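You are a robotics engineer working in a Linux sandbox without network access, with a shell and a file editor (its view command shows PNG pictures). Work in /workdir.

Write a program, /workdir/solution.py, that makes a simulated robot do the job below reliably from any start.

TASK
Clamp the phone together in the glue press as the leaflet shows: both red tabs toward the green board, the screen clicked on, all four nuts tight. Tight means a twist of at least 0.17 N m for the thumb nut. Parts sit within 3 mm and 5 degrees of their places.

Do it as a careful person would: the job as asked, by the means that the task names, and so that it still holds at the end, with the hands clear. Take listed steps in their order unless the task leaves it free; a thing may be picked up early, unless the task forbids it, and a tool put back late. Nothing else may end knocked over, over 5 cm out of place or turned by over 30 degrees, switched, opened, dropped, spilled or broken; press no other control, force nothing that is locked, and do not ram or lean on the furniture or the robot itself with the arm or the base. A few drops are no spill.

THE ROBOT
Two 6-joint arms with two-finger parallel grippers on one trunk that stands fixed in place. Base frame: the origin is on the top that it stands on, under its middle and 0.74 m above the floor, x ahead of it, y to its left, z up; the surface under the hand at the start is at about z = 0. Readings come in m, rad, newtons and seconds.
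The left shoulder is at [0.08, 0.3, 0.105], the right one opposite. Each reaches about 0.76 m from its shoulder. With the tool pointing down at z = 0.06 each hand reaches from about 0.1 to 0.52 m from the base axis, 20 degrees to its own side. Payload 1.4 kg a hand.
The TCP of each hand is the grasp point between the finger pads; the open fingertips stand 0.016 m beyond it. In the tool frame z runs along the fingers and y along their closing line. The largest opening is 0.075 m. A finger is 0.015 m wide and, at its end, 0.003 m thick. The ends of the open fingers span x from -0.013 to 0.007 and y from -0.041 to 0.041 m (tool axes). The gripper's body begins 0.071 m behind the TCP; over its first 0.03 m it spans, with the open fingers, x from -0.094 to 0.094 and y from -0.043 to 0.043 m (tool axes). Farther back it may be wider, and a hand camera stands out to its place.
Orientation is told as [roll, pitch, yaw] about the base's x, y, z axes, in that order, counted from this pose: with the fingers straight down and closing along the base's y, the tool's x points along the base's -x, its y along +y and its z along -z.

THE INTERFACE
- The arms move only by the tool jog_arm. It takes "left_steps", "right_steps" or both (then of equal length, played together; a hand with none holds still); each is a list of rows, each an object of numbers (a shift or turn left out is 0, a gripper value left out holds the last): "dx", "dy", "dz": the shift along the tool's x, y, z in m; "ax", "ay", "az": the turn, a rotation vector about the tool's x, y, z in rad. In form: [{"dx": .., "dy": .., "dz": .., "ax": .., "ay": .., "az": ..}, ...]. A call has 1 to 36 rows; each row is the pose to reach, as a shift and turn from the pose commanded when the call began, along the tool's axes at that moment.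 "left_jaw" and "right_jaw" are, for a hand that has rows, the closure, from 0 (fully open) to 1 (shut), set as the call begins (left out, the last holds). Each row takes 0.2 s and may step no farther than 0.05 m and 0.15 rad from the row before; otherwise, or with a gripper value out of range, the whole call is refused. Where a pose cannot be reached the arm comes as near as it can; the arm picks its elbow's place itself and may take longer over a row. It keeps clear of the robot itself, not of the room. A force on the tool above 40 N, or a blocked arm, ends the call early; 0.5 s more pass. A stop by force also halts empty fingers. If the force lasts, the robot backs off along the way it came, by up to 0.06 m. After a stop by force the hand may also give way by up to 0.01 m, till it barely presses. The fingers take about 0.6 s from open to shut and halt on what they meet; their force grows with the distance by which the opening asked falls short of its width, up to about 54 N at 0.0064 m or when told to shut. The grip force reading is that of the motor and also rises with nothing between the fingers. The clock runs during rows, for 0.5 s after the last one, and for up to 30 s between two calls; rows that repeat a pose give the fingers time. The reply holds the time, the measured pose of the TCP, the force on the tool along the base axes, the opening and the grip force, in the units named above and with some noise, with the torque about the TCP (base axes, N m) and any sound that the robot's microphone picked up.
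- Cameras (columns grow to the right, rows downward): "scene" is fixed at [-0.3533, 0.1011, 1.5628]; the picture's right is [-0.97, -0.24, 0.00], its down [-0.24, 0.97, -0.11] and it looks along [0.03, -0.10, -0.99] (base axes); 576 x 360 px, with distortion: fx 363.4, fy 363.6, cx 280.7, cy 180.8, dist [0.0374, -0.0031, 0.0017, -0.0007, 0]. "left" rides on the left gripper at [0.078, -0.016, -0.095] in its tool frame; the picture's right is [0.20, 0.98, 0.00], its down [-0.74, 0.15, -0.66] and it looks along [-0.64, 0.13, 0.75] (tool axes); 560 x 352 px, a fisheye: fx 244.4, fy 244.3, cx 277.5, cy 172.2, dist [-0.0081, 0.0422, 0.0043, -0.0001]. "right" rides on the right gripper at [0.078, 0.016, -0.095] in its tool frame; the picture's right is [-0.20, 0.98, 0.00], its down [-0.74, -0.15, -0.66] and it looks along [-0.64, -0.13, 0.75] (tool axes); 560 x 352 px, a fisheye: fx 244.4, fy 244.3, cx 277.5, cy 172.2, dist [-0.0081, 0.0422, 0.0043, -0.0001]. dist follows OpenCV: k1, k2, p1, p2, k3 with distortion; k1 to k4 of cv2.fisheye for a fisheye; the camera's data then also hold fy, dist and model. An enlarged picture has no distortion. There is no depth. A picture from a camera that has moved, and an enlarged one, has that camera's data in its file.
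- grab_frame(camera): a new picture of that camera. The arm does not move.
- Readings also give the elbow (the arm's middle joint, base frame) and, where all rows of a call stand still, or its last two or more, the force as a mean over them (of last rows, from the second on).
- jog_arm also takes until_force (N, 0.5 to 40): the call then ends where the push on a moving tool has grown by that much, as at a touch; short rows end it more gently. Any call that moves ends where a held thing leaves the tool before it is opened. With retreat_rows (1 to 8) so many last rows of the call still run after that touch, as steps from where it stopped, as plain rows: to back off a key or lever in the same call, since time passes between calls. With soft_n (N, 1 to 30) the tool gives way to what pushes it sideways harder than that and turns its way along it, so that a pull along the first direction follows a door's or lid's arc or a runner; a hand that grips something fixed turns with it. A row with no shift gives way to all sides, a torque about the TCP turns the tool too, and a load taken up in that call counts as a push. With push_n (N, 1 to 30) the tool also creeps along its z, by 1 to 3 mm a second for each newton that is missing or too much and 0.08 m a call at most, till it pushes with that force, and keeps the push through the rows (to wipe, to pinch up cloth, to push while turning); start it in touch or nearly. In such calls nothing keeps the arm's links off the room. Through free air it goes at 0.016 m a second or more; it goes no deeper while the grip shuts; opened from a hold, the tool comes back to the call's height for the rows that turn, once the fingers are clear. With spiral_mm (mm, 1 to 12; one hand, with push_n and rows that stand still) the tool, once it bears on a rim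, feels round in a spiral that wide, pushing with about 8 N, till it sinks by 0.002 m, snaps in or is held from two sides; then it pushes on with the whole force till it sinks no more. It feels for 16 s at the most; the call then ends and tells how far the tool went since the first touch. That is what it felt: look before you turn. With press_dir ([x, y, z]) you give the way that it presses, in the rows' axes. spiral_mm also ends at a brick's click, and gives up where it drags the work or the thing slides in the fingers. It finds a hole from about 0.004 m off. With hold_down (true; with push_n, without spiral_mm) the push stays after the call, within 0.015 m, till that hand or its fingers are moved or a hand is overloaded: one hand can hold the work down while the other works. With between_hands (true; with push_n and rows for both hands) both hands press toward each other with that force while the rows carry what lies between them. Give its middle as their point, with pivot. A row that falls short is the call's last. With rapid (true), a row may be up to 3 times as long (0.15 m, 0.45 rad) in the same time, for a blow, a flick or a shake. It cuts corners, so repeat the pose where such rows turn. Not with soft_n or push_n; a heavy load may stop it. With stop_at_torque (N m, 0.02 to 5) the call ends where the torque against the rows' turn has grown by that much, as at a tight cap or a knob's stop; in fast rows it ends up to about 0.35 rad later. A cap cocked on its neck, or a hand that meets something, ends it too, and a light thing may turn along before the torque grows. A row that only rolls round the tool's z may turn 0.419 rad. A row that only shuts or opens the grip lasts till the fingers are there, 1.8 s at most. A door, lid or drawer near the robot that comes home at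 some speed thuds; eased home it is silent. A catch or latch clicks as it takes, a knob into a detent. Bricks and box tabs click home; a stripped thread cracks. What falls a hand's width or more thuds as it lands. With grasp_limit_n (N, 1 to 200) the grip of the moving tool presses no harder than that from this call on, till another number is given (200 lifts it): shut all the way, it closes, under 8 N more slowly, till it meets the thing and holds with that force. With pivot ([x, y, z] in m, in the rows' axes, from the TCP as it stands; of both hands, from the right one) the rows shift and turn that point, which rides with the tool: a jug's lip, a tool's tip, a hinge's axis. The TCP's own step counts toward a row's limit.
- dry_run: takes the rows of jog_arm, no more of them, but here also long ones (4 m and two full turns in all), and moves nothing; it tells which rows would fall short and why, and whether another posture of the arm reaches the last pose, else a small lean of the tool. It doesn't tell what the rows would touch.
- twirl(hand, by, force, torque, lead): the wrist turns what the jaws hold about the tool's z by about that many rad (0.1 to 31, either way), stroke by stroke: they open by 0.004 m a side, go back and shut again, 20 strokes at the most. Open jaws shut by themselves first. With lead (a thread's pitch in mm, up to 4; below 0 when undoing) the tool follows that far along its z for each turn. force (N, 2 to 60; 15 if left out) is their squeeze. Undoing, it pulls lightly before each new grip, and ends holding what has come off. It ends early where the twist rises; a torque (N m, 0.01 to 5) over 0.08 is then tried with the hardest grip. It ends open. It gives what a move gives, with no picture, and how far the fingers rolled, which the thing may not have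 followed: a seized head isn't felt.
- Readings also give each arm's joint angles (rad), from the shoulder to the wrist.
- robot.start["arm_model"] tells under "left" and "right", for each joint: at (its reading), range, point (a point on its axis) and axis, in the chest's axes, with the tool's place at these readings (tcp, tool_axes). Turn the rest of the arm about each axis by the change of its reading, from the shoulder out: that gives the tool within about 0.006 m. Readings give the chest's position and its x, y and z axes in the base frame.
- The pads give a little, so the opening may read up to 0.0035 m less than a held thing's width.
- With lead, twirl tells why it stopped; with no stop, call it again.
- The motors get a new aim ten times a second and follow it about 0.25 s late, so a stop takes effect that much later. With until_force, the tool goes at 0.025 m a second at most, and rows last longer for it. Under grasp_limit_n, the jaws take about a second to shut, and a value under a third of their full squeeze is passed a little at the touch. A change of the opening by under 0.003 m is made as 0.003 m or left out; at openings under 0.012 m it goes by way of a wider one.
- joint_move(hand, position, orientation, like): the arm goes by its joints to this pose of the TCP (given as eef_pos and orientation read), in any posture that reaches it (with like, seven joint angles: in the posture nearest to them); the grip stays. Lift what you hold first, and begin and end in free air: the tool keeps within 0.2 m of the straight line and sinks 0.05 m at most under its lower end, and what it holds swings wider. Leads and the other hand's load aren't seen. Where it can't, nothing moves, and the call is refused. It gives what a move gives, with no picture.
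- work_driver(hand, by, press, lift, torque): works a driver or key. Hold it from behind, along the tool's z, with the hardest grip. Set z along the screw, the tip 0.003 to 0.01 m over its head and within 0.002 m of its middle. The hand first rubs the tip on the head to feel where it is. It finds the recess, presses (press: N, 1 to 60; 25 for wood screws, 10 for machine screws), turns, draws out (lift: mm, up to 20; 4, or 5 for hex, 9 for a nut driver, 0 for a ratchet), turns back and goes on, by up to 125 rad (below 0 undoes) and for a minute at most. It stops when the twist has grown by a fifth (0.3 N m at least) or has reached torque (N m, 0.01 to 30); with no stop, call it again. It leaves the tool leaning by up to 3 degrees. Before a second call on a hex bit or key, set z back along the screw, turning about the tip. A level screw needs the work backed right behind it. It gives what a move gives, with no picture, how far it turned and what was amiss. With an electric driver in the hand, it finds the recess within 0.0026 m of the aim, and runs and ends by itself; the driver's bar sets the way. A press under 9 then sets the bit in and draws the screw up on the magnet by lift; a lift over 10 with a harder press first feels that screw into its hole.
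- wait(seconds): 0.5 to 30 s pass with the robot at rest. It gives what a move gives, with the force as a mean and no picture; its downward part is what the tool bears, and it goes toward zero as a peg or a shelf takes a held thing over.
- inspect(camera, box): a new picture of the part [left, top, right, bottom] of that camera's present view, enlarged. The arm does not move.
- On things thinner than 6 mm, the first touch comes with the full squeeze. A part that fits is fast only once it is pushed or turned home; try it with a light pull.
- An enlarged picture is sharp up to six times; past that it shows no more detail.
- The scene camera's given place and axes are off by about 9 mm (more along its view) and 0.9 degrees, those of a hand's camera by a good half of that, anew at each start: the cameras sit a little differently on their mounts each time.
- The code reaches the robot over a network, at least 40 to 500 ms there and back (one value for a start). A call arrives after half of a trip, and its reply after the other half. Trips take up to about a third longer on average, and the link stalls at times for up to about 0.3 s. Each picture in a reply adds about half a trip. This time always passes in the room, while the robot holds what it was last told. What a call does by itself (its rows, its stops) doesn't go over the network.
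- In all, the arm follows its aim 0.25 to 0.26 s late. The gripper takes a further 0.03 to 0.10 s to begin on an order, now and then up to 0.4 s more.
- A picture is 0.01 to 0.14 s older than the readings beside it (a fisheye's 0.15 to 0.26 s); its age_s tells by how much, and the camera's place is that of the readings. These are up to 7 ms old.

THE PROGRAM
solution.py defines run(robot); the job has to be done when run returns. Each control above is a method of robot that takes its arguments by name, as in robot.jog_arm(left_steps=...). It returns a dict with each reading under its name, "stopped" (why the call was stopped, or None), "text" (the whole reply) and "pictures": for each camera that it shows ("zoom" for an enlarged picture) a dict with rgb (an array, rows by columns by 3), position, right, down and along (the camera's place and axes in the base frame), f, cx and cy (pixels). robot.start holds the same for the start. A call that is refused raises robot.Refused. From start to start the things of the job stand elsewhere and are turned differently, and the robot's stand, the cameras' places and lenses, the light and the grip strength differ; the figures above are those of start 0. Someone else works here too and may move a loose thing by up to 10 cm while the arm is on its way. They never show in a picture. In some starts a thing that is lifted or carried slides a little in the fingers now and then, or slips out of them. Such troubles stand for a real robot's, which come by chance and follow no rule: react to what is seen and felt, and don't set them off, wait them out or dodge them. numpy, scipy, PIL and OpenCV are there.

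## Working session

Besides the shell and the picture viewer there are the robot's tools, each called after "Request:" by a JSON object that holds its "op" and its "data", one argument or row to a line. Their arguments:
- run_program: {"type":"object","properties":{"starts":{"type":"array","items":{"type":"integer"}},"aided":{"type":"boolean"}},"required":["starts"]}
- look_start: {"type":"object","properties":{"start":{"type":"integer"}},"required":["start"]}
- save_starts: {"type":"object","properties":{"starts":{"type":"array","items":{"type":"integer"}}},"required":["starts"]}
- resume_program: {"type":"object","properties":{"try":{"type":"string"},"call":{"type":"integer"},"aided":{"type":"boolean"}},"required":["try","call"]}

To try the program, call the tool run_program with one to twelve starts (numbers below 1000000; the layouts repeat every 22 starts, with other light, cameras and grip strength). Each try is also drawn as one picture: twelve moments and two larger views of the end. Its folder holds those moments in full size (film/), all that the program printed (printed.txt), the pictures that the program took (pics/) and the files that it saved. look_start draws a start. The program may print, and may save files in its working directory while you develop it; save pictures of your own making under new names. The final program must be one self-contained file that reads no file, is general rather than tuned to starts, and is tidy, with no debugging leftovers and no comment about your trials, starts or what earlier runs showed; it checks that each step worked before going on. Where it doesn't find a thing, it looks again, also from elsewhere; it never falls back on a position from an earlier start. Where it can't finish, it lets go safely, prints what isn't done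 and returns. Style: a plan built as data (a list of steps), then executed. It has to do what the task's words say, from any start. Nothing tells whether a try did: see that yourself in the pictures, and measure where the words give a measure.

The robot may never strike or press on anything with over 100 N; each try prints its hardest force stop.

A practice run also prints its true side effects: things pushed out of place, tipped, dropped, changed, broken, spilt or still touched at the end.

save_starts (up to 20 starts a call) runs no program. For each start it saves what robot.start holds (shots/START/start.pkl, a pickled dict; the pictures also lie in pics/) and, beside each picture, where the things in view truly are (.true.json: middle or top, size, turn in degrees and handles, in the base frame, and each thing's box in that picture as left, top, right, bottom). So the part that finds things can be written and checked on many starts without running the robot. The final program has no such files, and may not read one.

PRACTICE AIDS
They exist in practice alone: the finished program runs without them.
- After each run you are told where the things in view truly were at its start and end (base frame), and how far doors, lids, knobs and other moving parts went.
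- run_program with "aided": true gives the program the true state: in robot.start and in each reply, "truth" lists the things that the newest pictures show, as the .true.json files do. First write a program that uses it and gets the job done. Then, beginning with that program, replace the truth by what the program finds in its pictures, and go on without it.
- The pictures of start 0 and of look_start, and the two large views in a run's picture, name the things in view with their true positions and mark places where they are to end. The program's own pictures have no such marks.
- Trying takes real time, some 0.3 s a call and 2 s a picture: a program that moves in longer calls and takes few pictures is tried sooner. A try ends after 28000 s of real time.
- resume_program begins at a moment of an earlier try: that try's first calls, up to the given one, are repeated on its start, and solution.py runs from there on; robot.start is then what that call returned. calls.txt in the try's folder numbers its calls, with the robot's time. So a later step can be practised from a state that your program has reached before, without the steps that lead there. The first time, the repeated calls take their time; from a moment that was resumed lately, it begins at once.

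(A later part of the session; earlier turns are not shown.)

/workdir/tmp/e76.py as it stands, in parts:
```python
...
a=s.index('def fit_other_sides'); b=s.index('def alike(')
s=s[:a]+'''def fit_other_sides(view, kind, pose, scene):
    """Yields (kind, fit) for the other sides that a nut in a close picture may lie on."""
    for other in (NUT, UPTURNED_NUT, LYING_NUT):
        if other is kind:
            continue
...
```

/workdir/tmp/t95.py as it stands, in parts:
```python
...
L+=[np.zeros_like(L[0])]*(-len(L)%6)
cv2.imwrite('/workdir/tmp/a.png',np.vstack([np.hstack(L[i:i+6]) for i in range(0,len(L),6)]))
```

Request:
{"op": "run_program", "data": {
  "starts": [54,55,56,57,58,59,60,62,63,66,95,61]
}}

```text
start 54: the program ran to its end; ended at 1944 s after 956 calls; force stops 0; side effects: none; picture: runs/032_start54/film.png
truly, at the start (base frame, m): end stop middle [0.413, 0.094, 0.013], turned -101.0 degrees; end stop middle [0.425, -0.034, 0.013], turned -104.0 degrees; open phone body middle [0.248, 0.197, 0.015], turned -89.0 degrees; slim battery middle [0.342, 0.284, 0.011], turned 54.0 degrees; press pad middle [0.177, -0.208, 0.016], turned -99.0 degrees; pressure plate middle [0.268, -0.238, 0.025], turned 96.0 degrees; clamp bar middle [0.34, -0.233, 0.017], turned -9.0 degrees; clamp bar middle [0.39, -0.24, 0.017], turned -9.0 degrees; replacement screen middle [0.344, 0.199, 0.013], turned -89.0 degrees; thumb nut middle [0.468, -0.351, 0.007], turned 122.0 degrees; thumb nut middle [0.449, -0.125, 0.007], turned -162.0 degrees; parts rest middle [0.341, 0.199, 0.006], turned -89.0 degrees; parts rest middle [0.279, -0.224, 0.006], turned -99.0 degrees; scrap tray middle [0.37, 0.51, 0.012], turned -90.0 degrees; cracked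 lcd middle [0.24, 0.52, 0.015], turned -90.0 degrees; parts rest middle [0.24, 0.52, 0.006], turned -90.0 degrees
truly, at the end (base frame, m): end stop middle [0.265, 0.077, 0.025], turned 90.0 degrees; end stop middle [0.265, -0.057, 0.025], turned -91.0 degrees; open phone body middle [0.265, 0.011, 0.023], turned -90.0 degrees; press pad middle [0.265, 0.01, 0.032], turned -90.0 degrees; pressure plate middle [0.265, 0.011, 0.049], turned 90.0 degrees; clamp bar middle [0.266, -0.026, 0.047], turned -90.0 degrees; clamp bar middle [0.266, 0.045, 0.047], turned -90.0 degrees; replacement screen middle [0.265, 0.011, 0.027], turned -90.0 degrees; thumb nut middle [0.312, -0.026, 0.059], turned -163.0 degrees; thumb nut middle [0.312, 0.046, 0.059], turned 11.0 degrees; thumb nut middle [0.218, 0.046, 0.059], turned 92.0 degrees; thumb nut middle [0.218, -0.026, 0.059], turned 21.0 degrees; parts rest middle [0.24, 0.52, 0.006], turned -90.0 degrees; handset back cover middle [0.255, 0.71, 0.038], turned -90.0 degrees; parts rest middle [0.279, -0.224, 0.006], turned -99.0 degrees; parts rest middle [0.341, 0.199, 0.006], turned -89.0 degrees
The nuts took 0.34, 0.35, 0.38, 0.37 N m.
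The phone is clamped in the press.

start 55: the program ran to its end; ended at 2103 s after 1021 calls; force stops 0; side effects: none; picture: runs/032_start55/film.png
truly, at the start (base frame, m): end stop middle [0.408, 0.065, 0.013], turned -13.0 degrees; end stop middle [0.414, -0.051, 0.013], turned -12.0 degrees; open phone body middle [0.177, 0.223, 0.015], turned -92.0 degrees; slim battery middle [0.306, 0.22, 0.016], turned -57.0 degrees; press pad middle [0.209, -0.223, 0.016], turned -83.0 degrees; pressure plate middle [0.301, -0.212, 0.025], turned -83.0 degrees; clamp bar middle [0.373, -0.204, 0.017], turned 7.0 degrees; clamp bar middle [0.422, -0.198, 0.017], turned 7.0 degrees; replacement screen middle [0.272, 0.219, 0.013], turned -92.0 degrees; thumb nut middle [0.121, -0.016, 0.007], turned -51.0 degrees; thumb nut middle [0.062, -0.066, 0.007], turned 142.0 degrees; thumb nut middle [0.173, 0.112, 0.007], turned 75.0 degrees; thumb nut middle [0.225, -0.123, 0.007], turned -29.0 degrees; parts rest middle [0.311, -0.211, 0.006], turned -83.0 degrees; parts rest middle [0.269, 0.219, 0.006], turned -92.0 degrees; scrap tray middle [0.37, 0.51, 0.012], turned -90.0 degrees
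truly, at the end (base frame, m): end stop middle [0.265, -0.057, 0.025], turned -90.0 degrees; end stop middle [0.265, 0.077, 0.025], turned 90.0 degrees; open phone body middle [0.265, 0.01, 0.023], turned -90.0 degrees; press pad middle [0.266, 0.009, 0.032], turned -90.0 degrees; pressure plate middle [0.265, 0.009, 0.049], turned 91.0 degrees; clamp bar middle [0.266, 0.046, 0.047], turned 90.0 degrees; clamp bar middle [0.265, -0.026, 0.047], turned -90.0 degrees; replacement screen middle [0.265, 0.01, 0.027], turned -90.0 degrees; thumb nut middle [0.312, -0.026, 0.059], turned -167.0 degrees; thumb nut middle [0.312, 0.046, 0.059], turned 76.0 degrees; thumb nut middle [0.218, 0.046, 0.059], turned 68.0 degrees; thumb nut middle [0.218, -0.026, 0.059], turned -76.0 degrees; cracked lcd middle [0.24, 0.52, 0.015], turned -90.0 degrees; parts rest middle [0.24, 0.52, 0.006], turned -90.0 degrees; scrap tray middle [0.37, 0.51, 0.012], turned -90.0 degrees; parts rest middle [0.269, 0.219, 0.006], turned -92.0 degrees
Trouble: the left arm did not get through.
Trouble: the clamp bar is not in the fingers.
The nuts took 0.40, 0.35, 0.42, 0.38 N m.
The phone is clamped in the press.

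start 56: the program ran to its end; ended at 2156 s after 986 calls; force stops 0; side effects: none; picture: runs/032_start56/film.png
truly, at the start (base frame, m): end stop middle [0.369, -0.038, 0.013], turned -107.0 degrees; end stop middle [0.45, -0.149, 0.013], turned 162.0 degrees; open phone body middle [0.213, 0.108, 0.015], turned -86.0 degrees; slim battery middle [0.254, 0.229, 0.002], turned -170.0 degrees; press pad middle [0.219, -0.288, 0.016], turned -97.0 degrees; pressure plate middle [0.309, -0.278, 0.025], turned -82.0 degrees; clamp bar middle [0.382, -0.309, 0.017], turned -7.0 degrees; clamp bar middle [0.432, -0.315, 0.017], turned -7.0 degrees; replacement screen middle [0.309, 0.114, 0.013], turned -86.0 degrees; thumb nut middle [0.186, -0.067, 0.007], turned -102.0 degrees; thumb nut middle [0.496, 0.217, 0.007], turned -11.0 degrees; thumb nut middle [0.073, -0.113, 0.007], turned 101.0 degrees; thumb nut middle [0.39, -0.156, 0.007], turned -79.0 degrees; parts rest middle [0.321, -0.301, 0.006], turned -97.0 degrees; scrap tray middle [0.37, 0.41, 0.012], turned -90.0 degrees; cracked lcd middle [0.24, 0.42, 0.015], turned -90.0 degrees
truly, at the end (base frame, m): end stop middle [0.265, -0.157, 0.025], turned -90.0 degrees; end stop middle [0.265, -0.023, 0.025], turned 90.0 degrees; open phone body middle [0.265, -0.09, 0.023], turned -90.0 degrees; press pad middle [0.266, -0.09, 0.032], turned -90.0 degrees; pressure plate middle [0.265, -0.091, 0.049], turned -90.0 degrees; clamp bar middle [0.265, -0.054, 0.047], turned -90.0 degrees; clamp bar middle [0.265, -0.125, 0.047], turned -90.0 degrees; replacement screen middle [0.265, -0.09, 0.027], turned -90.0 degrees; thumb nut middle [0.218, -0.126, 0.059], turned 45.0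 degrees; thumb nut middle [0.312, -0.054, 0.059], turned -56.0 degrees; thumb nut middle [0.218, -0.054, 0.059], turned 44.0 degrees; thumb nut middle [0.312, -0.126, 0.059], turned -159.0 degrees; handset back cover middle [0.255, 0.61, 0.038], turned -90.0 degrees; scrap tray middle [0.37, 0.41, 0.012], turned -90.0 degrees; parts rest middle [0.321, -0.301, 0.006], turned -97.0 degrees; screw stand middle [0.37, 0.61, 0.006], turned -90.0 degrees
The nuts took 0.33, 0.34, 0.35, 0.32 N m.
The phone is clamped in the press.

start 57: the program ran to its end; ended at 2058 s after 1009 calls; force stops 0; side effects: none; picture: runs/032_start57/film.png
truly, at the start (base frame, m): end stop middle [0.37, 0.109, 0.013], turned -45.0 degrees; end stop middle [0.396, -0.029, 0.013], turned 91.0 degrees; open phone body middle [0.239, 0.339, 0.015], turned -104.0 degrees; slim battery middle [0.414, 0.336, 0.011], turned -44.0 degrees; press pad middle [0.195, -0.208, 0.016], turned -93.0 degrees; pressure plate middle [0.184, 0.002, 0.021], turned 102.0 degrees; clamp bar middle [0.36, -0.216, 0.017], turned -3.0 degrees; clamp bar middle [0.41, -0.218, 0.017], turned -3.0 degrees; replacement screen middle [0.332, 0.317, 0.013], turned -104.0 degrees; thumb nut middle [0.133, 0.144, 0.007], turned 13.0 degrees; thumb nut middle [0.243, -0.1, 0.007], turned 0.0 degrees; thumb nut middle [0.42, 0.216, 0.007], turned -131.0 degrees; thumb nut middle [0.448, 0.097, 0.007], turned 170.0 degrees; parts rest middle [0.329, 0.318, 0.006], turned -104.0 degrees; parts rest middle [0.298, -0.213, 0.006], turned -93.0 degrees; scrap tray middle [0.37, 0.56, 0.012], turned -90.0 degrees
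truly, at the end (base frame, m): end stop middle [0.265, -0.007, 0.025], turned -90.0 degrees; end stop middle [0.265, 0.127, 0.025], turned 90.0 degrees; open phone body middle [0.265, 0.061, 0.023], turned -90.0 degrees; press pad middle [0.265, 0.059, 0.032], turned -90.0 degrees; pressure plate middle [0.264, 0.06, 0.049], turned 90.0 degrees; clamp bar middle [0.266, 0.096, 0.047], turned -91.0 degrees; clamp bar middle [0.266, 0.024, 0.047], turned -90.0 degrees; replacement screen middle [0.265, 0.061, 0.027], turned -90.0 degrees; thumb nut middle [0.312, 0.024, 0.059], turned -74.0 degrees; thumb nut middle [0.218, 0.024, 0.059], turned 160.0 degrees; thumb nut middle [0.218, 0.096, 0.059], turned 26.0 degrees; thumb nut middle [0.312, 0.096, 0.059], turned 167.0 degrees; parts rest middle [0.329, 0.318, 0.006], turned -104.0 degrees; scrap tray middle [0.37, 0.56, 0.012], turned -90.0 degrees; parts rest middle [0.298, -0.213, 0.006], turned -93.0 degrees; handset back cover middle [0.255, 0.76, 0.038], turned -90.0 degrees
Trouble: the pressure plate does not sit in its place.
The nuts took 0.34, 0.35, 0.33, 0.35 N m.
The phone is clamped in the press.

start 58: the program ran to its end; ended at 2313 s after 1099 calls; force stops 0; side effects: none; picture: runs/032_start58/film.png
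truly, at the start (base frame, m): end stop middle [0.36, 0.143, 0.013], turned 81.0 degrees; end stop middle [0.379, 0.004, 0.013], turned 174.0 degrees; open phone body middle [0.243, 0.264, 0.015], turned -92.0 degrees; slim battery middle [0.172, 0.088, 0.008], turned -124.0 degrees; press pad middle [0.202, -0.258, 0.016], turned -89.0 degrees; pressure plate middle [0.283, -0.301, 0.022], turned -88.0 degrees; clamp bar middle [0.367, -0.255, 0.017], turned 1.0 degrees; clamp bar middle [0.417, -0.254, 0.017], turned 1.0 degrees; replacement screen middle [0.339, 0.26, 0.013], turned -92.0 degrees; thumb nut middle [0.266, 0.154, 0.007], turned -47.0 degrees; thumb nut middle [0.375, 0.083, 0.007], turned -79.0 degrees; thumb nut middle [0.356, -0.135, 0.007], turned -168.0 degrees; parts rest middle [0.336, 0.26, 0.006], turned -92.0 degrees; parts rest middle [0.305, -0.256, 0.006], turned -89.0 degrees; scrap tray middle [0.37, 0.51, 0.012], turned -90.0 degrees; cracked lcd middle [0.24, 0.52, 0.015], turned -90.0 degrees
truly, at the end (base frame, m): end stop middle [0.265, 0.077, 0.025], turned 90.0 degrees; end stop middle [0.265, -0.057, 0.025], turned -90.0 degrees; open phone body middle [0.265, 0.011, 0.023], turned -90.0 degrees; press pad middle [0.265, 0.009, 0.032], turned -90.0 degrees; pressure plate middle [0.265, 0.009, 0.049], turned 90.0 degrees; clamp bar middle [0.265, 0.046, 0.047], turned -90.0 degrees; clamp bar middle [0.266, -0.025, 0.047], turned -90.0 degrees; replacement screen middle [0.265, 0.011, 0.027], turned -90.0 degrees; thumb nut middle [0.218, -0.026, 0.059], turned 137.0 degrees; thumb nut middle [0.218, 0.046, 0.059], turned 143.0 degrees; thumb nut middle [0.312, -0.026, 0.059], turned 108.0 degrees; thumb nut middle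 [0.312, 0.046, 0.059], turned 19.0 degrees; parts rest middle [0.24, 0.52, 0.006], turned -90.0 degrees; scrap tray middle [0.37, 0.51, 0.012], turned -90.0 degrees; handset back cover middle [0.255, 0.71, 0.038], turned -90.0 degrees; handset chassis middle [0.255, 0.71, 0.028], turned -90.0 degrees
Trouble: the screen is not in the fingers.
Trouble: the pressure plate does not sit in its place.
Trouble: the pressure plate does not sit in its place.
Trouble: the pressure plate does not sit in its place.
Trouble: the thumb nut is not in the fingers.
Trouble: the lying nut is not where it was.
The nuts took 0.37, 0.33, 0.35, 0.32 N m.
The phone is clamped in the press.

start 59: the program ran to its end; ended at 1330 s after 451 calls; force stops 0; side effects: none; picture: runs/032_start59/film.png
truly, at the start (base frame, m): end stop middle [0.436, 0.129, 0.013], turned -152.0 degrees; end stop middle [0.475, -0.018, 0.013], turned 11.0 degrees; open phone body middle [0.202, 0.377, 0.015], turned -107.0 degrees; slim battery middle [0.278, 0.202, 0.014], turned 17.0 degrees; press pad middle [0.24, -0.135, 0.016], turned -95.0 degrees; pressure plate middle [0.332, -0.143, 0.025], turned -95.0 degrees; clamp bar middle [0.404, -0.149, 0.017], turned -5.0 degrees; clamp bar middle [0.454, -0.154, 0.017], turned -5.0 degrees; replacement screen middle [0.293, 0.349, 0.013], turned -107.0 degrees; thumb nut middle [0.384, 0.057, 0.007], turned 173.0 degrees; thumb nut middle [0.14, 0.226, 0.007], turned -164.0 degrees; thumb nut middle [0.335, -0.008, 0.007], turned -57.0 degrees; thumb nut middle [0.407, 0.204, 0.007], turned -168.0 degrees; parts rest middle [0.29, 0.349, 0.006], turned -107.0 degrees; parts rest middle [0.342, -0.144, 0.006], turned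 -95.0 degrees; leaflet middle [0.614, 0.11, 0.133], turned -90.0 degrees
truly, at the end (base frame, m): end stop middle [0.265, 0.043, 0.025], turned -90.0 degrees; end stop middle [0.265, 0.177, 0.025], turned 89.0 degrees; open phone body middle [0.264, 0.11, 0.023], turned -90.0 degrees; slim battery middle [0.385, 0.101, 0.002], turned 90.0 degrees; press pad middle [0.24, -0.135, 0.016], turned -95.0 degrees; pressure plate middle [0.332, -0.143, 0.025], turned -95.0 degrees; clamp bar middle [0.404, -0.149, 0.017], turned -5.0 degrees; clamp bar middle [0.454, -0.154, 0.017], turned -5.0 degrees; replacement screen middle [0.293, 0.349, 0.013], turned -107.0 degrees; thumb nut middle [0.384, 0.057, 0.007], turned 173.0 degrees; thumb nut middle [0.14, 0.226, 0.007], turned -164.0 degrees; thumb nut middle [0.335, -0.008, 0.007], turned -57.0 degrees; thumb nut middle [0.407, 0.204, 0.007], turned -168.0 degrees; cracked lcd middle [0.24, 0.62, 0.015], turned -90.0 degrees; parts rest middle [0.24, 0.62, 0.006], turned -90.0 degrees; parts rest middle [0.29, 0.349, 0.006], turned -107.0 degrees
Trouble: the battery is not in the fingers.
Trouble: the fingers did not get down beside the phone body.
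Trouble: no battery is to be seen.
Trouble: no battery is to be seen.
Trouble: no battery is to be seen.
Trouble: no battery is to be seen.
Trouble: no battery is to be seen.
Trouble: no battery is to be seen.
Trouble: no battery is to be seen.
Trouble: no battery is to be seen.
Not done: lay the battery in, its tab toward the board; lay the screen on, its tab toward the board; click the screen on; lay the pad on the screen; lay the pressure plate on the pad; put clamp bar 1 over its studs; put clamp bar 2 over its studs; screw nut 1 on; screw nut 2 on; screw nut 3 on; screw nut 4 on; tighten the nuts, crosswise; look the work over.

start 60: the program ran to its end; ended at 1937 s after 969 calls; force stops 0; side effects: none; picture: runs/032_start60/film.png
truly, at the start (base frame, m): end stop middle [0.465, 0.079, 0.013], turned -29.0 degrees; end stop middle [0.115, 0.027, 0.013], turned 95.0 degrees; open phone body middle [0.248, 0.212, 0.015], turned -75.0 degrees; slim battery middle [0.382, 0.071, 0.002], turned -168.0 degrees; press pad middle [0.212, -0.228, 0.016], turned -86.0 degrees; pressure plate middle [0.314, -0.253, 0.024], turned 104.0 degrees; clamp bar middle [0.377, -0.217, 0.017], turned 4.0 degrees; clamp bar middle [0.427, -0.214, 0.017], turned 4.0 degrees; replacement screen middle [0.34, 0.237, 0.013], turned -75.0 degrees; thumb nut middle [0.38, 0.127, 0.007], turned -47.0 degrees; thumb nut middle [0.367, -0.047, 0.007], turned -67.0 degrees; parts rest middle [0.337, 0.237, 0.006], turned -75.0 degrees; parts rest middle [0.315, -0.221, 0.006], turned -86.0 degrees; scrap tray middle [0.37, 0.51, 0.012], turned -90.0 degrees; cracked lcd middle [0.24, 0.52, 0.015], turned -90.0 degrees; parts rest middle [0.24, 0.52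, 0.006], turned -90.0 degrees
truly, at the end (base frame, m): end stop middle [0.265, 0.077, 0.025], turned 90.0 degrees; end stop middle [0.265, -0.057, 0.025], turned -90.0 degrees; open phone body middle [0.265, 0.011, 0.023], turned -90.0 degrees; press pad middle [0.265, 0.01, 0.032], turned -90.0 degrees; pressure plate middle [0.266, 0.011, 0.049], turned -90.0 degrees; clamp bar middle [0.266, 0.045, 0.047], turned -90.0 degrees; clamp bar middle [0.266, -0.025, 0.047], turned -90.0 degrees; replacement screen middle [0.265, 0.011, 0.027], turned -90.0 degrees; thumb nut middle [0.312, -0.026, 0.059], turned -121.0 degrees; thumb nut middle [0.312, 0.046, 0.059], turned 152.0 degrees; thumb nut middle [0.218, 0.046, 0.059], turned -47.0 degrees; thumb nut middle [0.218, -0.026, 0.059], turned -106.0 degrees; scrap tray middle [0.37, 0.51, 0.012], turned -90.0 degrees; handset back cover middle [0.255, 0.71, 0.038], turned -90.0 degrees; parts rest middle [0.337, 0.237, 0.006], turned -75.0 degrees; parts rest middle [0.315, -0.221, 0.006], turned -86.0 degrees
Trouble: the thumb nut is not where it was.
The nuts took 0.36, 0.34, 0.34, 0.34 N m.
The phone is clamped in the press.

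start 62: the program ran to its end; ended at 1973 s after 972 calls; force stops 0; side effects: none; picture: runs/032_start62/film.png
truly, at the start (base frame, m): end stop middle [0.421, 0.075, 0.013], turned -173.0 degrees; end stop middle [0.417, -0.154, 0.013], turned -13.0 degrees; open phone body middle [0.158, 0.118, 0.015], turned -65.0 degrees; slim battery middle [0.274, 0.198, 0.016], turned 7.0 degrees; press pad middle [0.236, -0.362, 0.016], turned -64.0 degrees; pressure plate middle [0.319, -0.321, 0.025], turned -64.0 degrees; clamp bar middle [0.384, -0.289, 0.017], turned 26.0 degrees; clamp bar middle [0.429, -0.267, 0.017], turned 26.0 degrees; replacement screen middle [0.245, 0.159, 0.013], turned -65.0 degrees; thumb nut middle [0.276, 0.029, 0.007], turned 128.0 degrees; thumb nut middle [0.368, 0.028, 0.007], turned -112.0 degrees; thumb nut middle [0.404, -0.052, 0.007], turned 173.0 degrees; parts rest middle [0.328, -0.317, 0.006], turned -64.0 degrees; scrap tray middle [0.37, 0.41, 0.012], turned -90.0 degrees; cracked lcd middle [0.24, 0.42, 0.015], turned -90.0 degrees; parts rest middle [0.24, 0.42, 0.006], turned -90.0 degrees
truly, at the end (base frame, m): end stop middle [0.265, -0.023, 0.025], turned 90.0 degrees; end stop middle [0.265, -0.157, 0.025], turned -90.0 degrees; open phone body middle [0.264, -0.091, 0.023], turned -90.0 degrees; press pad middle [0.265, -0.091, 0.032], turned 90.0 degrees; pressure plate middle [0.265, -0.09, 0.049], turned -90.0 degrees; clamp bar middle [0.266, -0.125, 0.047], turned 90.0 degrees; clamp bar middle [0.265, -0.054, 0.047], turned -90.0 degrees; replacement screen middle [0.264, -0.091, 0.027], turned -90.0 degrees; thumb nut middle [0.312, -0.054, 0.059], turned 12.0 degrees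; thumb nut middle [0.312, -0.126, 0.059], turned -18.0 degrees; thumb nut middle [0.218, -0.054, 0.059], turned 47.0 degrees; thumb nut middle [0.218, -0.126, 0.059], turned 179.0 degrees; cracked lcd middle [0.24, 0.42, 0.015], turned -90.0 degrees; parts rest middle [0.24, 0.42, 0.006], turned -90.0 degrees; scrap tray middle [0.37, 0.41, 0.012], turned -90.0 degrees; parts rest middle [0.328, -0.317, 0.006], turned -64.0 degrees
The nuts took 0.34, 0.33, 0.35, 0.33 N m.
The phone is clamped in the press.

start 63: the program ran to its end; ended at 2098 s after 1084 calls; force stops 0; side effects: none; picture: runs/032_start63/film.png
truly, at the start (base frame, m): end stop middle [0.368, 0.24, 0.013], turned -165.0 degrees; end stop middle [0.331, 0.078, 0.013], turned -95.0 degrees; open phone body middle [0.111, 0.483, 0.015], turned -104.0 degrees; slim battery middle [0.259, 0.33, 0.002], turned 179.0 degrees; press pad middle [0.233, -0.037, 0.016], turned -87.0 degrees; pressure plate middle [0.144, 0.134, 0.019], turned 48.0 degrees; clamp bar middle [0.398, -0.03, 0.017], turned 3.0 degrees; clamp bar middle [0.448, -0.028, 0.017], turned 3.0 degrees; replacement screen middle [0.204, 0.46, 0.013], turned -104.0 degrees; thumb nut middle [0.475, 0.122, 0.007], turned 127.0 degrees; thumb nut middle [0.476, 0.372, 0.007], turned 36.0 degrees; thumb nut middle [0.367, 0.521, 0.007], turned 92.0 degrees; thumb nut middle [0.519, -0.035, 0.007], turned -120.0 degrees; leaflet middle [0.614, 0.21, 0.133], turned -90.0 degrees; parts rest middle [0.201, 0.46, 0.006], turned -104.0 degrees; parts rest middle [0.336, -0.033, 0.006], turned -87.0 degrees
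truly, at the end (base frame, m): end stop middle [0.265, 0.277, 0.025], turned 90.0 degrees; end stop middle [0.265, 0.143, 0.025], turned -90.0 degrees; open phone body middle [0.264, 0.209, 0.023], turned -90.0 degrees; press pad middle [0.266, 0.211, 0.032], turned 91.0 degrees; pressure plate middle [0.265, 0.209, 0.049], turned 90.0 degrees; clamp bar middle [0.266, 0.175, 0.047], turned 90.0 degrees; clamp bar middle [0.265, 0.246, 0.047], turned 90.0 degrees; replacement screen middle [0.264, 0.209, 0.027], turned -90.0 degrees; thumb nut middle [0.218, 0.174, 0.059], turned 95.0 degrees; thumb nut middle [0.218, 0.246, 0.059], turned -156.0 degrees; thumb nut middle [0.312, 0.174, 0.059], turned -57.0 degrees; thumb nut middle [0.312, 0.246, 0.059], turned 99.0 degrees; parts rest middle [0.201, 0.46, 0.006], turned -104.0 degrees; cracked lcd middle [0.24, 0.72, 0.015], turned -90.0 degrees; parts rest middle [0.24, 0.72, 0.006], turned -90.0 degrees; scrap tray middle [0.37, 0.71, 0.012], turned -90.0 degrees
Trouble: the fingers did not get down beside the battery.
Trouble: the fingers did not get down beside the battery.
The nuts took 0.37, 0.32, 0.37, 0.33 N m.
The phone is clamped in the press.

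start 66: the program ran to its end; ended at 2265 s after 1120 calls; force stops 0; side effects: none; picture: runs/032_start66/film.png
truly, at the start (base frame, m): end stop middle [0.433, -0.056, 0.013], turned 12.0 degrees; end stop middle [0.349, -0.11, 0.013], turned 180.0 degrees; open phone body middle [0.238, 0.121, 0.015], turned -91.0 degrees; slim battery middle [0.11, -0.015, 0.002], turned 87.0 degrees; press pad middle [0.247, -0.312, 0.016], turned -85.0 degrees; pressure plate middle [0.347, -0.294, 0.025], turned 83.0 degrees; clamp bar middle [0.411, -0.298, 0.017], turned 5.0 degrees; clamp bar middle [0.461, -0.293, 0.017], turned 5.0 degrees; replacement screen middle [0.334, 0.12, 0.013], turned -91.0 degrees; thumb nut middle [0.179, 0.006, 0.007], turned -65.0 degrees; thumb nut middle [0.089, 0.181, 0.007], turned 2.0 degrees; thumb nut middle [0.239, 0.024, 0.007], turned 79.0 degrees; thumb nut middle [0.151, -0.137, 0.007], turned 92.0 degrees; parts rest middle [0.349, -0.303, 0.006], turned -85.0 degrees; scrap tray middle [0.37, 0.41, 0.012], turned -90.0 degrees; parts rest middle [0.331, 0.12, 0.006], turned -91.0 degrees
truly, at the end (base frame, m): end stop middle [0.265, -0.157, 0.025], turned -90.0 degrees; end stop middle [0.265, -0.023, 0.025], turned 90.0 degrees; open phone body middle [0.264, -0.091, 0.023], turned -90.0 degrees; press pad middle [0.265, -0.09, 0.032], turned -90.0 degrees; pressure plate middle [0.265, -0.09, 0.049], turned 90.0 degrees; clamp bar middle [0.265, -0.125, 0.047], turned -90.0 degrees; clamp bar middle [0.265, -0.054, 0.047], turned 90.0 degrees; replacement screen middle [0.264, -0.091, 0.027], turned -90.0 degrees; thumb nut middle [0.312, -0.126, 0.059], turned -124.0 degrees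; thumb nut middle [0.312, -0.054, 0.059], turned -46.0 degrees; thumb nut middle [0.218, -0.126, 0.059], turned -84.0 degrees; thumb nut middle [0.218, -0.054, 0.059], turned -33.0 degrees; handset back cover middle [0.255, 0.61, 0.038], turned -90.0 degrees; handset chassis middle [0.255, 0.61, 0.028], turned -90.0 degrees; scrap tray middle [0.37, 0.41, 0.012], turned -90.0 degrees; parts rest middle [0.349, -0.303, 0.006], turned -85.0 degrees
Trouble: the end stop is not where it was.
Trouble: the fingers did not get down beside the battery.
Trouble: the pad is not in the fingers.
Trouble: the fingers did not get down beside the thumb nut.
Trouble: the fingers did not get down beside the thumb nut.
The nuts took 0.35, 0.32, 0.33, 0.34 N m.
The phone is clamped in the press.

start 95: the program ran to its end; ended at 2001 s after 944 calls; force stops 0; side effects: none; picture: runs/032_start95/film.png
truly, at the start (base frame, m): end stop middle [0.35, 0.034, 0.013], turned 114.0 degrees; end stop middle [0.417, 0.002, 0.013], turned -45.0 degrees; open phone body middle [0.433, 0.438, 0.015], turned -126.0 degrees; slim battery middle [0.504, 0.1, 0.002], turned -84.0 degrees; press pad middle [0.161, 0.045, 0.016], turned -135.0 degrees; pressure plate middle [0.232, 0.215, 0.013], turned -130.0 degrees; clamp bar middle [0.277, -0.072, 0.017], turned -45.0 degrees; clamp bar middle [0.313, -0.107, 0.017], turned -45.0 degrees; replacement screen middle [0.511, 0.382, 0.013], turned -126.0 degrees; thumb nut middle [0.514, 0.186, 0.007], turned -4.0 degrees; thumb nut middle [0.422, 0.113, 0.007], turned 141.0 degrees; thumb nut middle [0.384, -0.23, 0.007], turned -161.0 degrees; thumb nut middle [0.121, -0.064, 0.007], turned 23.0 degrees; parts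 rest middle [0.509, 0.384, 0.006], turned -126.0 degrees; parts rest middle [0.233, -0.028, 0.006], turned -135.0 degrees; leaflet middle [0.573, -0.064, 0.133], turned -135.0 degrees
truly, at the end (base frame, m): end stop middle [0.289, 0.126, 0.025], turned -135.0 degrees; end stop middle [0.383, 0.221, 0.025], turned 44.0 degrees; open phone body middle [0.336, 0.173, 0.023], turned -135.0 degrees; press pad middle [0.336, 0.173, 0.032], turned -135.0 degrees; pressure plate middle [0.336, 0.174, 0.049], turned 45.0 degrees; clamp bar middle [0.311, 0.148, 0.047], turned -135.0 degrees; clamp bar middle [0.362, 0.198, 0.047], turned 45.0 degrees; replacement screen middle [0.336, 0.173, 0.027], turned -135.0 degrees; thumb nut middle [0.277, 0.181, 0.059], turned 109.0 degrees; thumb nut middle [0.328, 0.232, 0.059], turned 5.0 degrees; thumb nut middle [0.395, 0.165, 0.059], turned 43.0 degrees; thumb nut middle [0.344, 0.115, 0.059], turned -131.0 degrees; parts rest middle [0.233, -0.028, 0.006], turned -135.0 degrees; leaflet middle [0.573, -0.064, 0.133], turned -135.0 degrees; parts rest middle [0.509, 0.384, 0.006], turned -126.0 degrees
The nuts took 0.39, 0.32, 0.32, 0.33 N m.
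The phone is clamped in the press.

start 61: the program ran to its end; ended at 2519 s after 1011 calls; force stops 0; side effects: none; picture: runs/032_start61/film.png
truly, at the start (base frame, m): end stop middle [0.397, 0.114, 0.013], turned 130.0 degrees; end stop middle [0.421, 0.018, 0.013], turned 149.0 degrees; open phone body middle [0.192, 0.228, 0.015], turned -90.0 degrees; slim battery middle [0.406, 0.299, 0.002], turned 163.0 degrees; press pad middle [0.201, -0.233, 0.016], turned -106.0 degrees; pressure plate middle [0.314, -0.135, 0.02], turned -93.0 degrees; clamp bar middle [0.359, -0.28, 0.017], turned -16.0 degrees; clamp bar middle [0.407, -0.294, 0.017], turned -16.0 degrees; replacement screen middle [0.288, 0.228, 0.013], turned -90.0 degrees; thumb nut middle [0.402, -0.067, 0.007], turned 103.0 degrees; thumb nut middle [0.288, 0.122, 0.007], turned -107.0 degrees; parts rest middle [0.3, -0.262, 0.006], turned -106.0 degrees; parts rest middle [0.285, 0.228, 0.006], turned -90.0 degrees; scrap tray middle [0.37, 0.51, 0.012], turned -90.0 degrees; leaflet middle [0.581, 0.067, 0.133], turned -89.0 degrees; cracked lcd middle [0.24, 0.52, 0.015], turned -90.0 degrees
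truly, at the end (base frame, m): end stop middle [0.265, -0.057, 0.025], turned -90.0 degrees; end stop middle [0.265, 0.077, 0.025], turned 90.0 degrees; open phone body middle [0.265, 0.011, 0.023], turned -90.0 degrees; press pad middle [0.265, 0.01, 0.032], turned -90.0 degrees; pressure plate middle [0.266, 0.01, 0.049], turned -90.0 degrees; clamp bar middle [0.266, -0.025, 0.047], turned -90.0 degrees; clamp bar middle [0.266, 0.045, 0.047], turned -90.0 degrees; replacement screen middle [0.265, 0.011, 0.027], turned -90.0 degrees; thumb nut middle [0.312, -0.026, 0.059], turned -52.0 degrees; thumb nut middle [0.312, 0.046, 0.059], turned 68.0 degrees; thumb nut middle [0.218, 0.046, 0.059], turned -107.0 degrees; thumb nut middle [0.218, -0.026, 0.059], turned -151.0 degrees; scrap tray middle [0.37, 0.51, 0.012], turned -90.0 degrees; parts rest middle [0.3, -0.262, 0.006], turned -106.0 degrees; handset back cover middle [0.255, 0.71, 0.038], turned -90.0 degrees; parts rest middle [0.285, 0.228, 0.006], turned -90.0 degrees
Trouble: the pad does not sit in its place.
The nuts took 0.35, 0.32, 0.34, 0.33 N m.
The phone is clamped in the press.
```

```bash
cd /workdir && ls runs/032_start59 && ls runs/032_start59/pics | grep png | wc -l && cut -c1-170 runs/032_start59/calls.txt | sed -n 1,5p; ls runs/032_start59/pics | grep png | tr '\n' ' '
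```

```text
calls.txt
film
film.png
pics
printed.txt
solution.py
155
1 4.2 s jog_arm
2 7.4 s jog_arm
3 7.5 s grab_frame
4 11.6 s jog_arm
5 11.7 s grab_frame
000_left.png 000_right.png 000_scene.png 004_right.png 006_right.png 009_right.png 011_right.png 014_right.png 016_right.png 019_right.png 020_zoom.png 026_left.png 028_left.png 031_left.png 034_left.png 036_left.png 039_left.png 041_left.png 042_zoom.png 045_left.png 048_zoom.png 055_left.png 056_zoom.png 067_left.png 068_zoom.png 072_left.png 075_zoom.png 085_left.png 089_right.png 093_left.png 096_right.png 100_left.png 102_zoom.png 109_left.png 110_zoom.png 122_left.png 123_zoom.png 127_left.png 130_zoom.png 146_right.png 153_zoom.png 160_right.png 165_left.png 167_zoom.png 174_left.png 175_zoom.png 186_left.png 187_zoom.png 190_right.png 194_left.png 196_left.png 199_right.png 202_left.png 206_right.png 208_right.png 210_right.png 215_left.png 218_right.png 221_left.png 225_right.png 229_right.png 232_left.png 235_right.png 239_left.png 243_right.png 245_right.png 249_left.png 252_right.png 254_right.png 256_right.png 261_left.png 263_left.png 266_right.png 270_right.png 272_right.png 276_left.png 278_left.png 281_right.png 283_right.png 286_left.png 290_right.png 293_left.png 296_right.png 298_right.png 300_right.png 302_right.png 307_left.png 311_left.png 313_left.png 316_right.png 320_left.png 322_left.png 324_left.png 326_left.png 330_right.png 335_right.png 338_left.png 340_left.png 342_left.png 347_right.png 351_right.png 355_left.png 357_left.png 361_right.png 366_left.png 368_left.png 371_right.png 373_right.png 375_right.png 377_right.png 379_right.png 381_right.png 383_right.png 386_right.png 390_right.png 392_right.png 394_right.png 396_right.png 398_right.png 400_right.png 402_right.png 404_right.png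 406_right.png 408_right.png 410_right.png 412_right.png 415_right.png 417_right.png 419_right.png 423_right.png 425_right.png 428_left.png 431_right.png 434_left.png 437_right.png 441_left.png 444_right.png 447_right.png 451_left.png 454_right.png 457_left.png 460_left.png 464_left.png 466_left.png 469_right.png 472_left.png 475_right.png 478_left.png 481_left.png 484_right.png 486_right.png 489_left.png 492_right.png 495_left.png 499_left.png 
```

View /workdir/runs/032_start59/film.png

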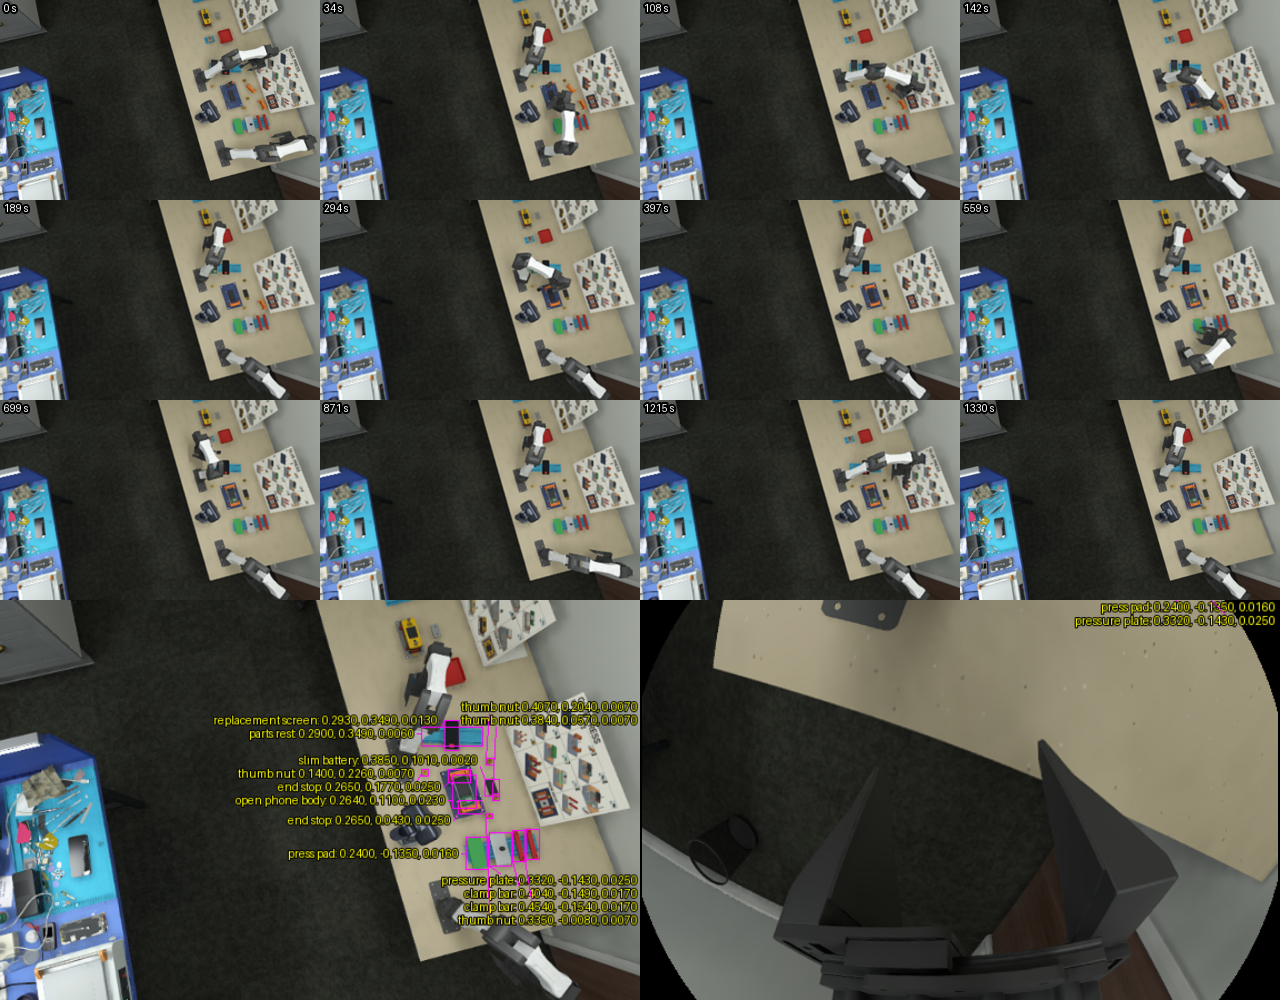

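```bash
cd /workdir && cat > tmp/t96.py <<'E'
import sys,glob,cv2,numpy as np
run=sys.argv[1]; W=int(sys.argv[2]); per=int(sys.argv[3]); L=[]
for n in sys.argv[4:]:
    f=glob.glob('/workdir/runs/%s/pics/%03d_*.png'%(run,int(n)))[0]
    im=cv2.imread(f); h=int(W*352/560)
    s=min(W/im.shape[1],h/im.shape[0]); c=cv2.resize(im,None,fx=s,fy=s,interpolation=cv2.INTER_AREA)
    o=np.zeros((h,W,3),np.uint8); o[:c.shape[0],:c.shape[1]]=c[:h,:W]
    o=(255*(o/255)**.8).astype(np.uint8)
    cv2.putText(o,f.split('/')[-1][:-4],(4,16),0,.5,(0,255,255),1); L.append(o)
L+=[np.zeros_like(L[0])]*(-len(L)%per)
cv2.imwrite('/workdir/tmp/a.png',np.vstack([np.hstack(L[i:i+per]) for i in range(0,len(L),per)]))
E
python tmp/t96.py 032_start59 400 4 41 42 45 48 55 56 67 68 72 75 85 89 93 96 100 102 109 110 122 123 ; grep -n "class \|    def " solution.py | sed -n 1,400p | awk -F'def ' '{printf "%s | ", ($2==""? "\n"$1 : substr($1,1,index($1,":"))  substr($2,1,index($2,"(")-1))}' | cut -c1-1500
```

```text
25:class Trouble(Exception): | 
120:class Solid: | 128:__init__ | 134:edge_list | 
149:class Model: | 152:__init__ | 180:cast | 190:distance | 
328:class Kind: | 337:__init__ | 347:span | 
405:class View: | 408:__init__ | 417:pixels | 423:project | 427:at_height | 437:scale | 442:shows | 446:with_riders | 449:shade | 535:seen | 
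586:class Fit: | 589:__init__ | 
783:class Print: | 789:__init__ | 796:read | 799:uncovered | 807:pattern | 812:sharpen | 
843:class Arm: | 850:__init__ | 873:skeleton | 882:chain | 888:set_errors | 892:flange | 896:camera | 899:tool | 902:rest | 906:idle | 910:spare | 914:azimuth | 917:nearest | 938:solve | 943:learn | 949:relearn | 966:read | 977:listen | 981:twist | 985:holds | 988:look | 1004:find_fingers | 1024:body | 1032:steps | 1037:would_follow | 1044:jog | 1052:play | 1068:relax | 1076:push | 1082:jaw | 1085:lead | 1089:trace | 1094:feel_round | 1100:glide | 1107:reach | 1116:get_down | 1122:rise | 1125:shift_jaws | 1129:settle | 
1155:class Thing: | 1158:__init__ | 1162:clearance | 1165:covers | 1170:lies_under | 1175:rivals | 
1183:class Bench: | 1186:__init__ | 1195:scene | 1203:loose | 1209:room | 1212:outer_room | 1219:inner_room | 1228:other | 1231:aloft | 1240:route | 1247:crossing | 1260:travel | 1265:drive | 1279:balked | 1284:allows | 1296:find_berths | 1303:park | 1308:viewpoints | 1322:survey | 1337:find_press | 1355:sight_press | 1368:spot_press | 1379:calibrate | 1406:first_views | 1414:anchor | 1424:find_leaflet | 1434:notice | 1472:sharpen | 1478:learn_print | 1486:check_side | 1494:knows_well | 1497:miss | 1506:explained | 1512:map_table | 1519:search | 1534:find | 1543:look_at | 1574:outward | 1577:moved | 1625:tool | 
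1637:class Stance: | 1640:__init__ | 
1644:class Grasp: | 1647:__init__ | 
1653:class Planner: | 1656:__init__ | 1659:stance | 1669:vetted | 1677:find_stance | 1702:clutter | 1710:overhangs | 1716:taking | 1720:putting | 1725:handicap | 1731:direct | 1747:tipping | 1770:free_spots | 1784:relay | 1800:resting_place | 1811:turns | 
1829:class Seat: | 1838:__init__ | 1843:reopen | 
1847:class Stud(Seat): | 1853:__init__ | 1857:foot | 1860:angle_to | 1863:count | 
1870:class Worker: | 1873:__init__ | 1877:get_ready | 1880:recover | 1899:withdraw | 1903:place_of | 1910:way_to | 1917:choose | 1927:next_grasp | 1948:lying_on | 1955:fetch | 1982:take | 2011:sight_load | 2028:let_go | 2035:set_aside | 2041:survey_press | 2049:insert | 2055:aim | 2059:height_now | 2062:sighted_miss | 2091:offset | 2097:seated | 2112:overviews | 2122:confirm | 2133:nearer_arm | 2137:fallen_in | 2143:fit_part | 2154:click | 2179:clicked | 2184:sweep | 2188:free | 2201:can_turn | 2206:suits | 2214:stroke | 2221:right_nuts | 2234:start_nut | 2245:catch_thread | 2258:sight_nut | 2275:straddle | 2301:grip_nut | 2306:run_down | 2330:wind | 2346:tighten | 2361:inspect_work | 
```

View /workdir/tmp/a.png

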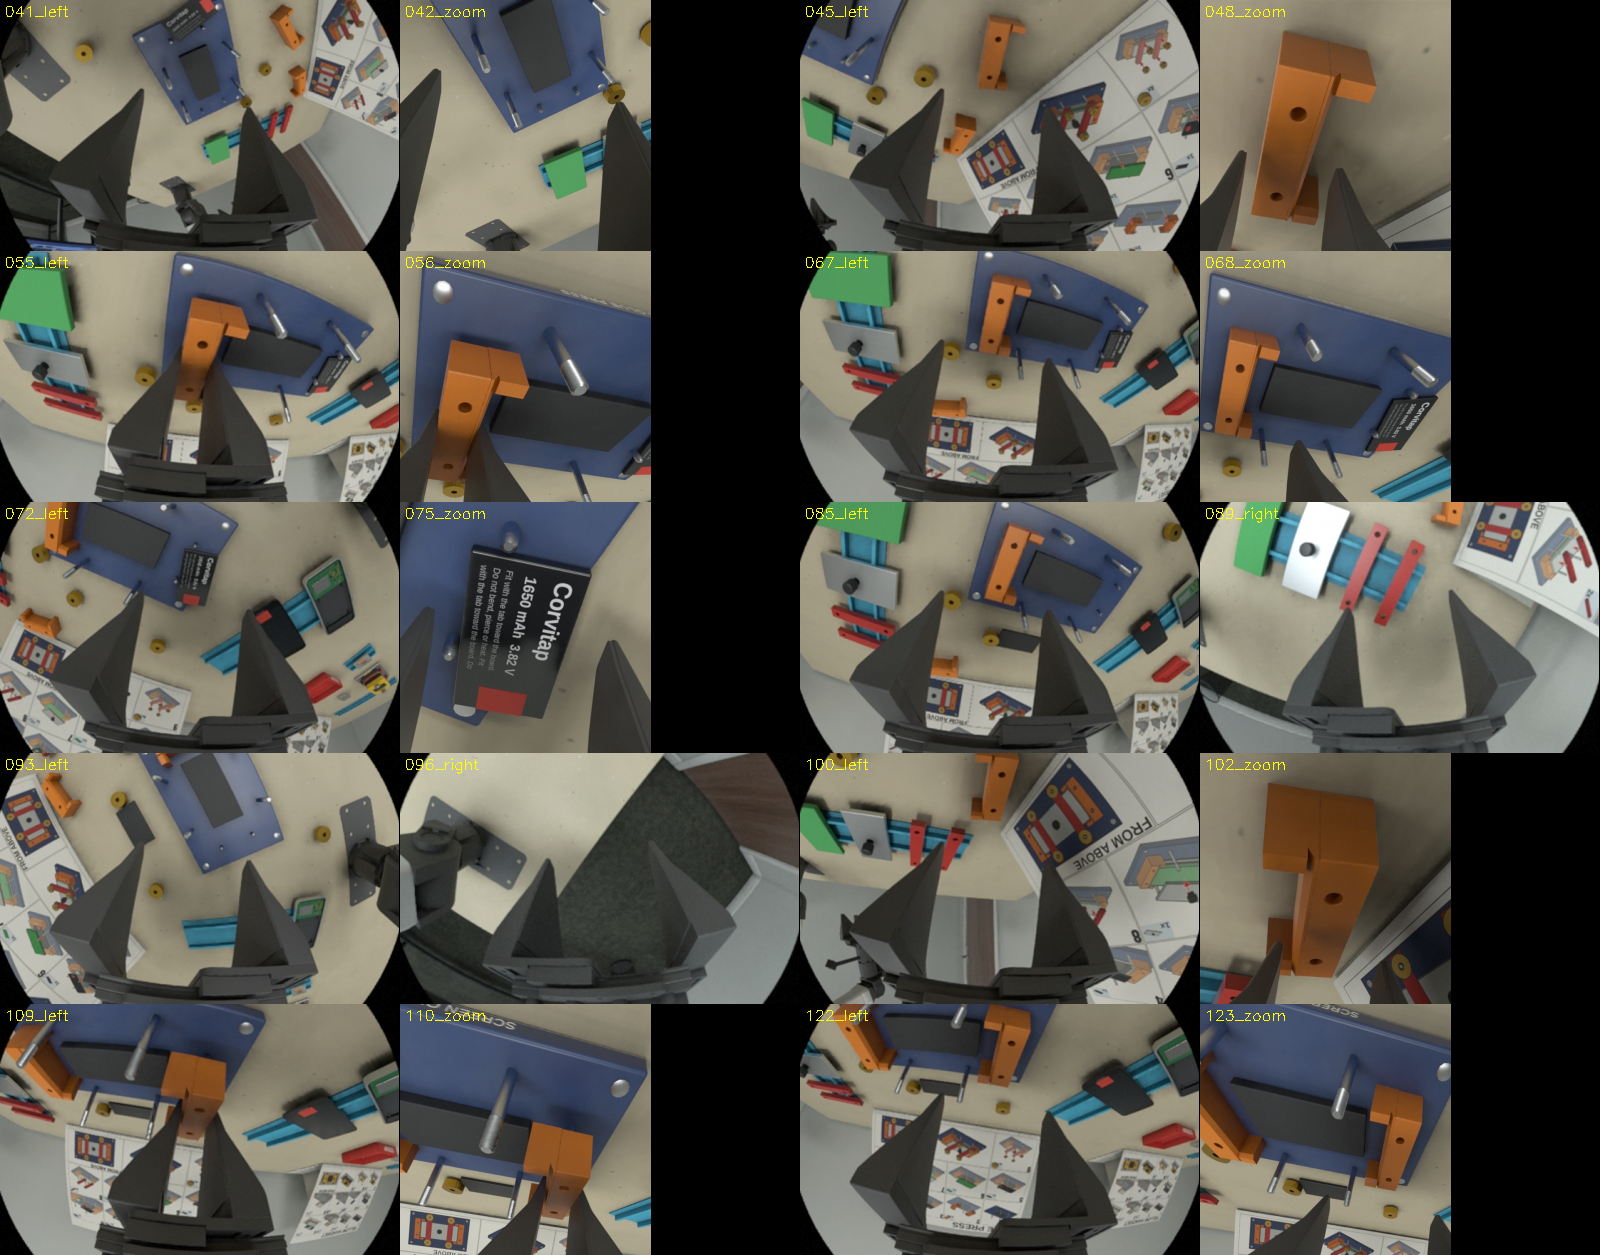

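```bash
cd /workdir && cat > tmp/t95.py <<'E'
"""for each run three close pictures: battery in, screen on, and the last one"""
import sys,glob,cv2,numpy as np
def shares(im):
    h,s,v=np.moveaxis(cv2.cvtColor(im,cv2.COLOR_BGR2HSV).astype(int),2,0)
    return [np.mean(m&(v>25)) for m in ((abs(h-112)<10)&(s>60),(abs(h-12)<6)&(s>150),(abs(h-65)<20)&(s>80),((h<5)|(h>172))&(s>140))]
L=[]; W=250
for d in sys.argv[1:]:
    fs=sorted(glob.glob('/workdir/runs/%s/pics/*_zoom.png'%d),key=lambda f:int(f.split('/')[-1].split('_')[0])); ims=[cv2.imread(f) for f in fs]
    S=np.array([shares(i) for i in ims]); inpress=(S[:,0]>.03)&(S[:,1]>.02)
    pad=next((k for k in range(12,len(S)) if S[k,2]>.17),30)
    screen=max([k for k in range(pad) if inpress[k]])
    shot=max([k for k in range(screen) if not inpress[k]])
    board=max([k for k in range(shot) if inpress[k]] or [0])
    for k in (board,screen,len(ims)-1):
        c=cv2.resize(ims[k],(W,W),interpolation=cv2.INTER_AREA); c=(255*(c/255)**.75).astype(np.uint8)
        cv2.putText(c,d.split('_')[1][5:]+' #'+fs[k].split('/')[-1][:-9],(4,16),0,.5,(0,255,255),1); L.append(c)
L+=[np.zeros_like(L[0])]*(-len(L)%6)
cv2.imwrite('/workdir/tmp/a.png',np.vstack([np.hstack(L[i:i+6]) for i in range(0,len(L),6)]))
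E
python tmp/t95.py 032_start{54,55,56,57,58,60,62,63,66,95,61}
```

```text
(no output)
```

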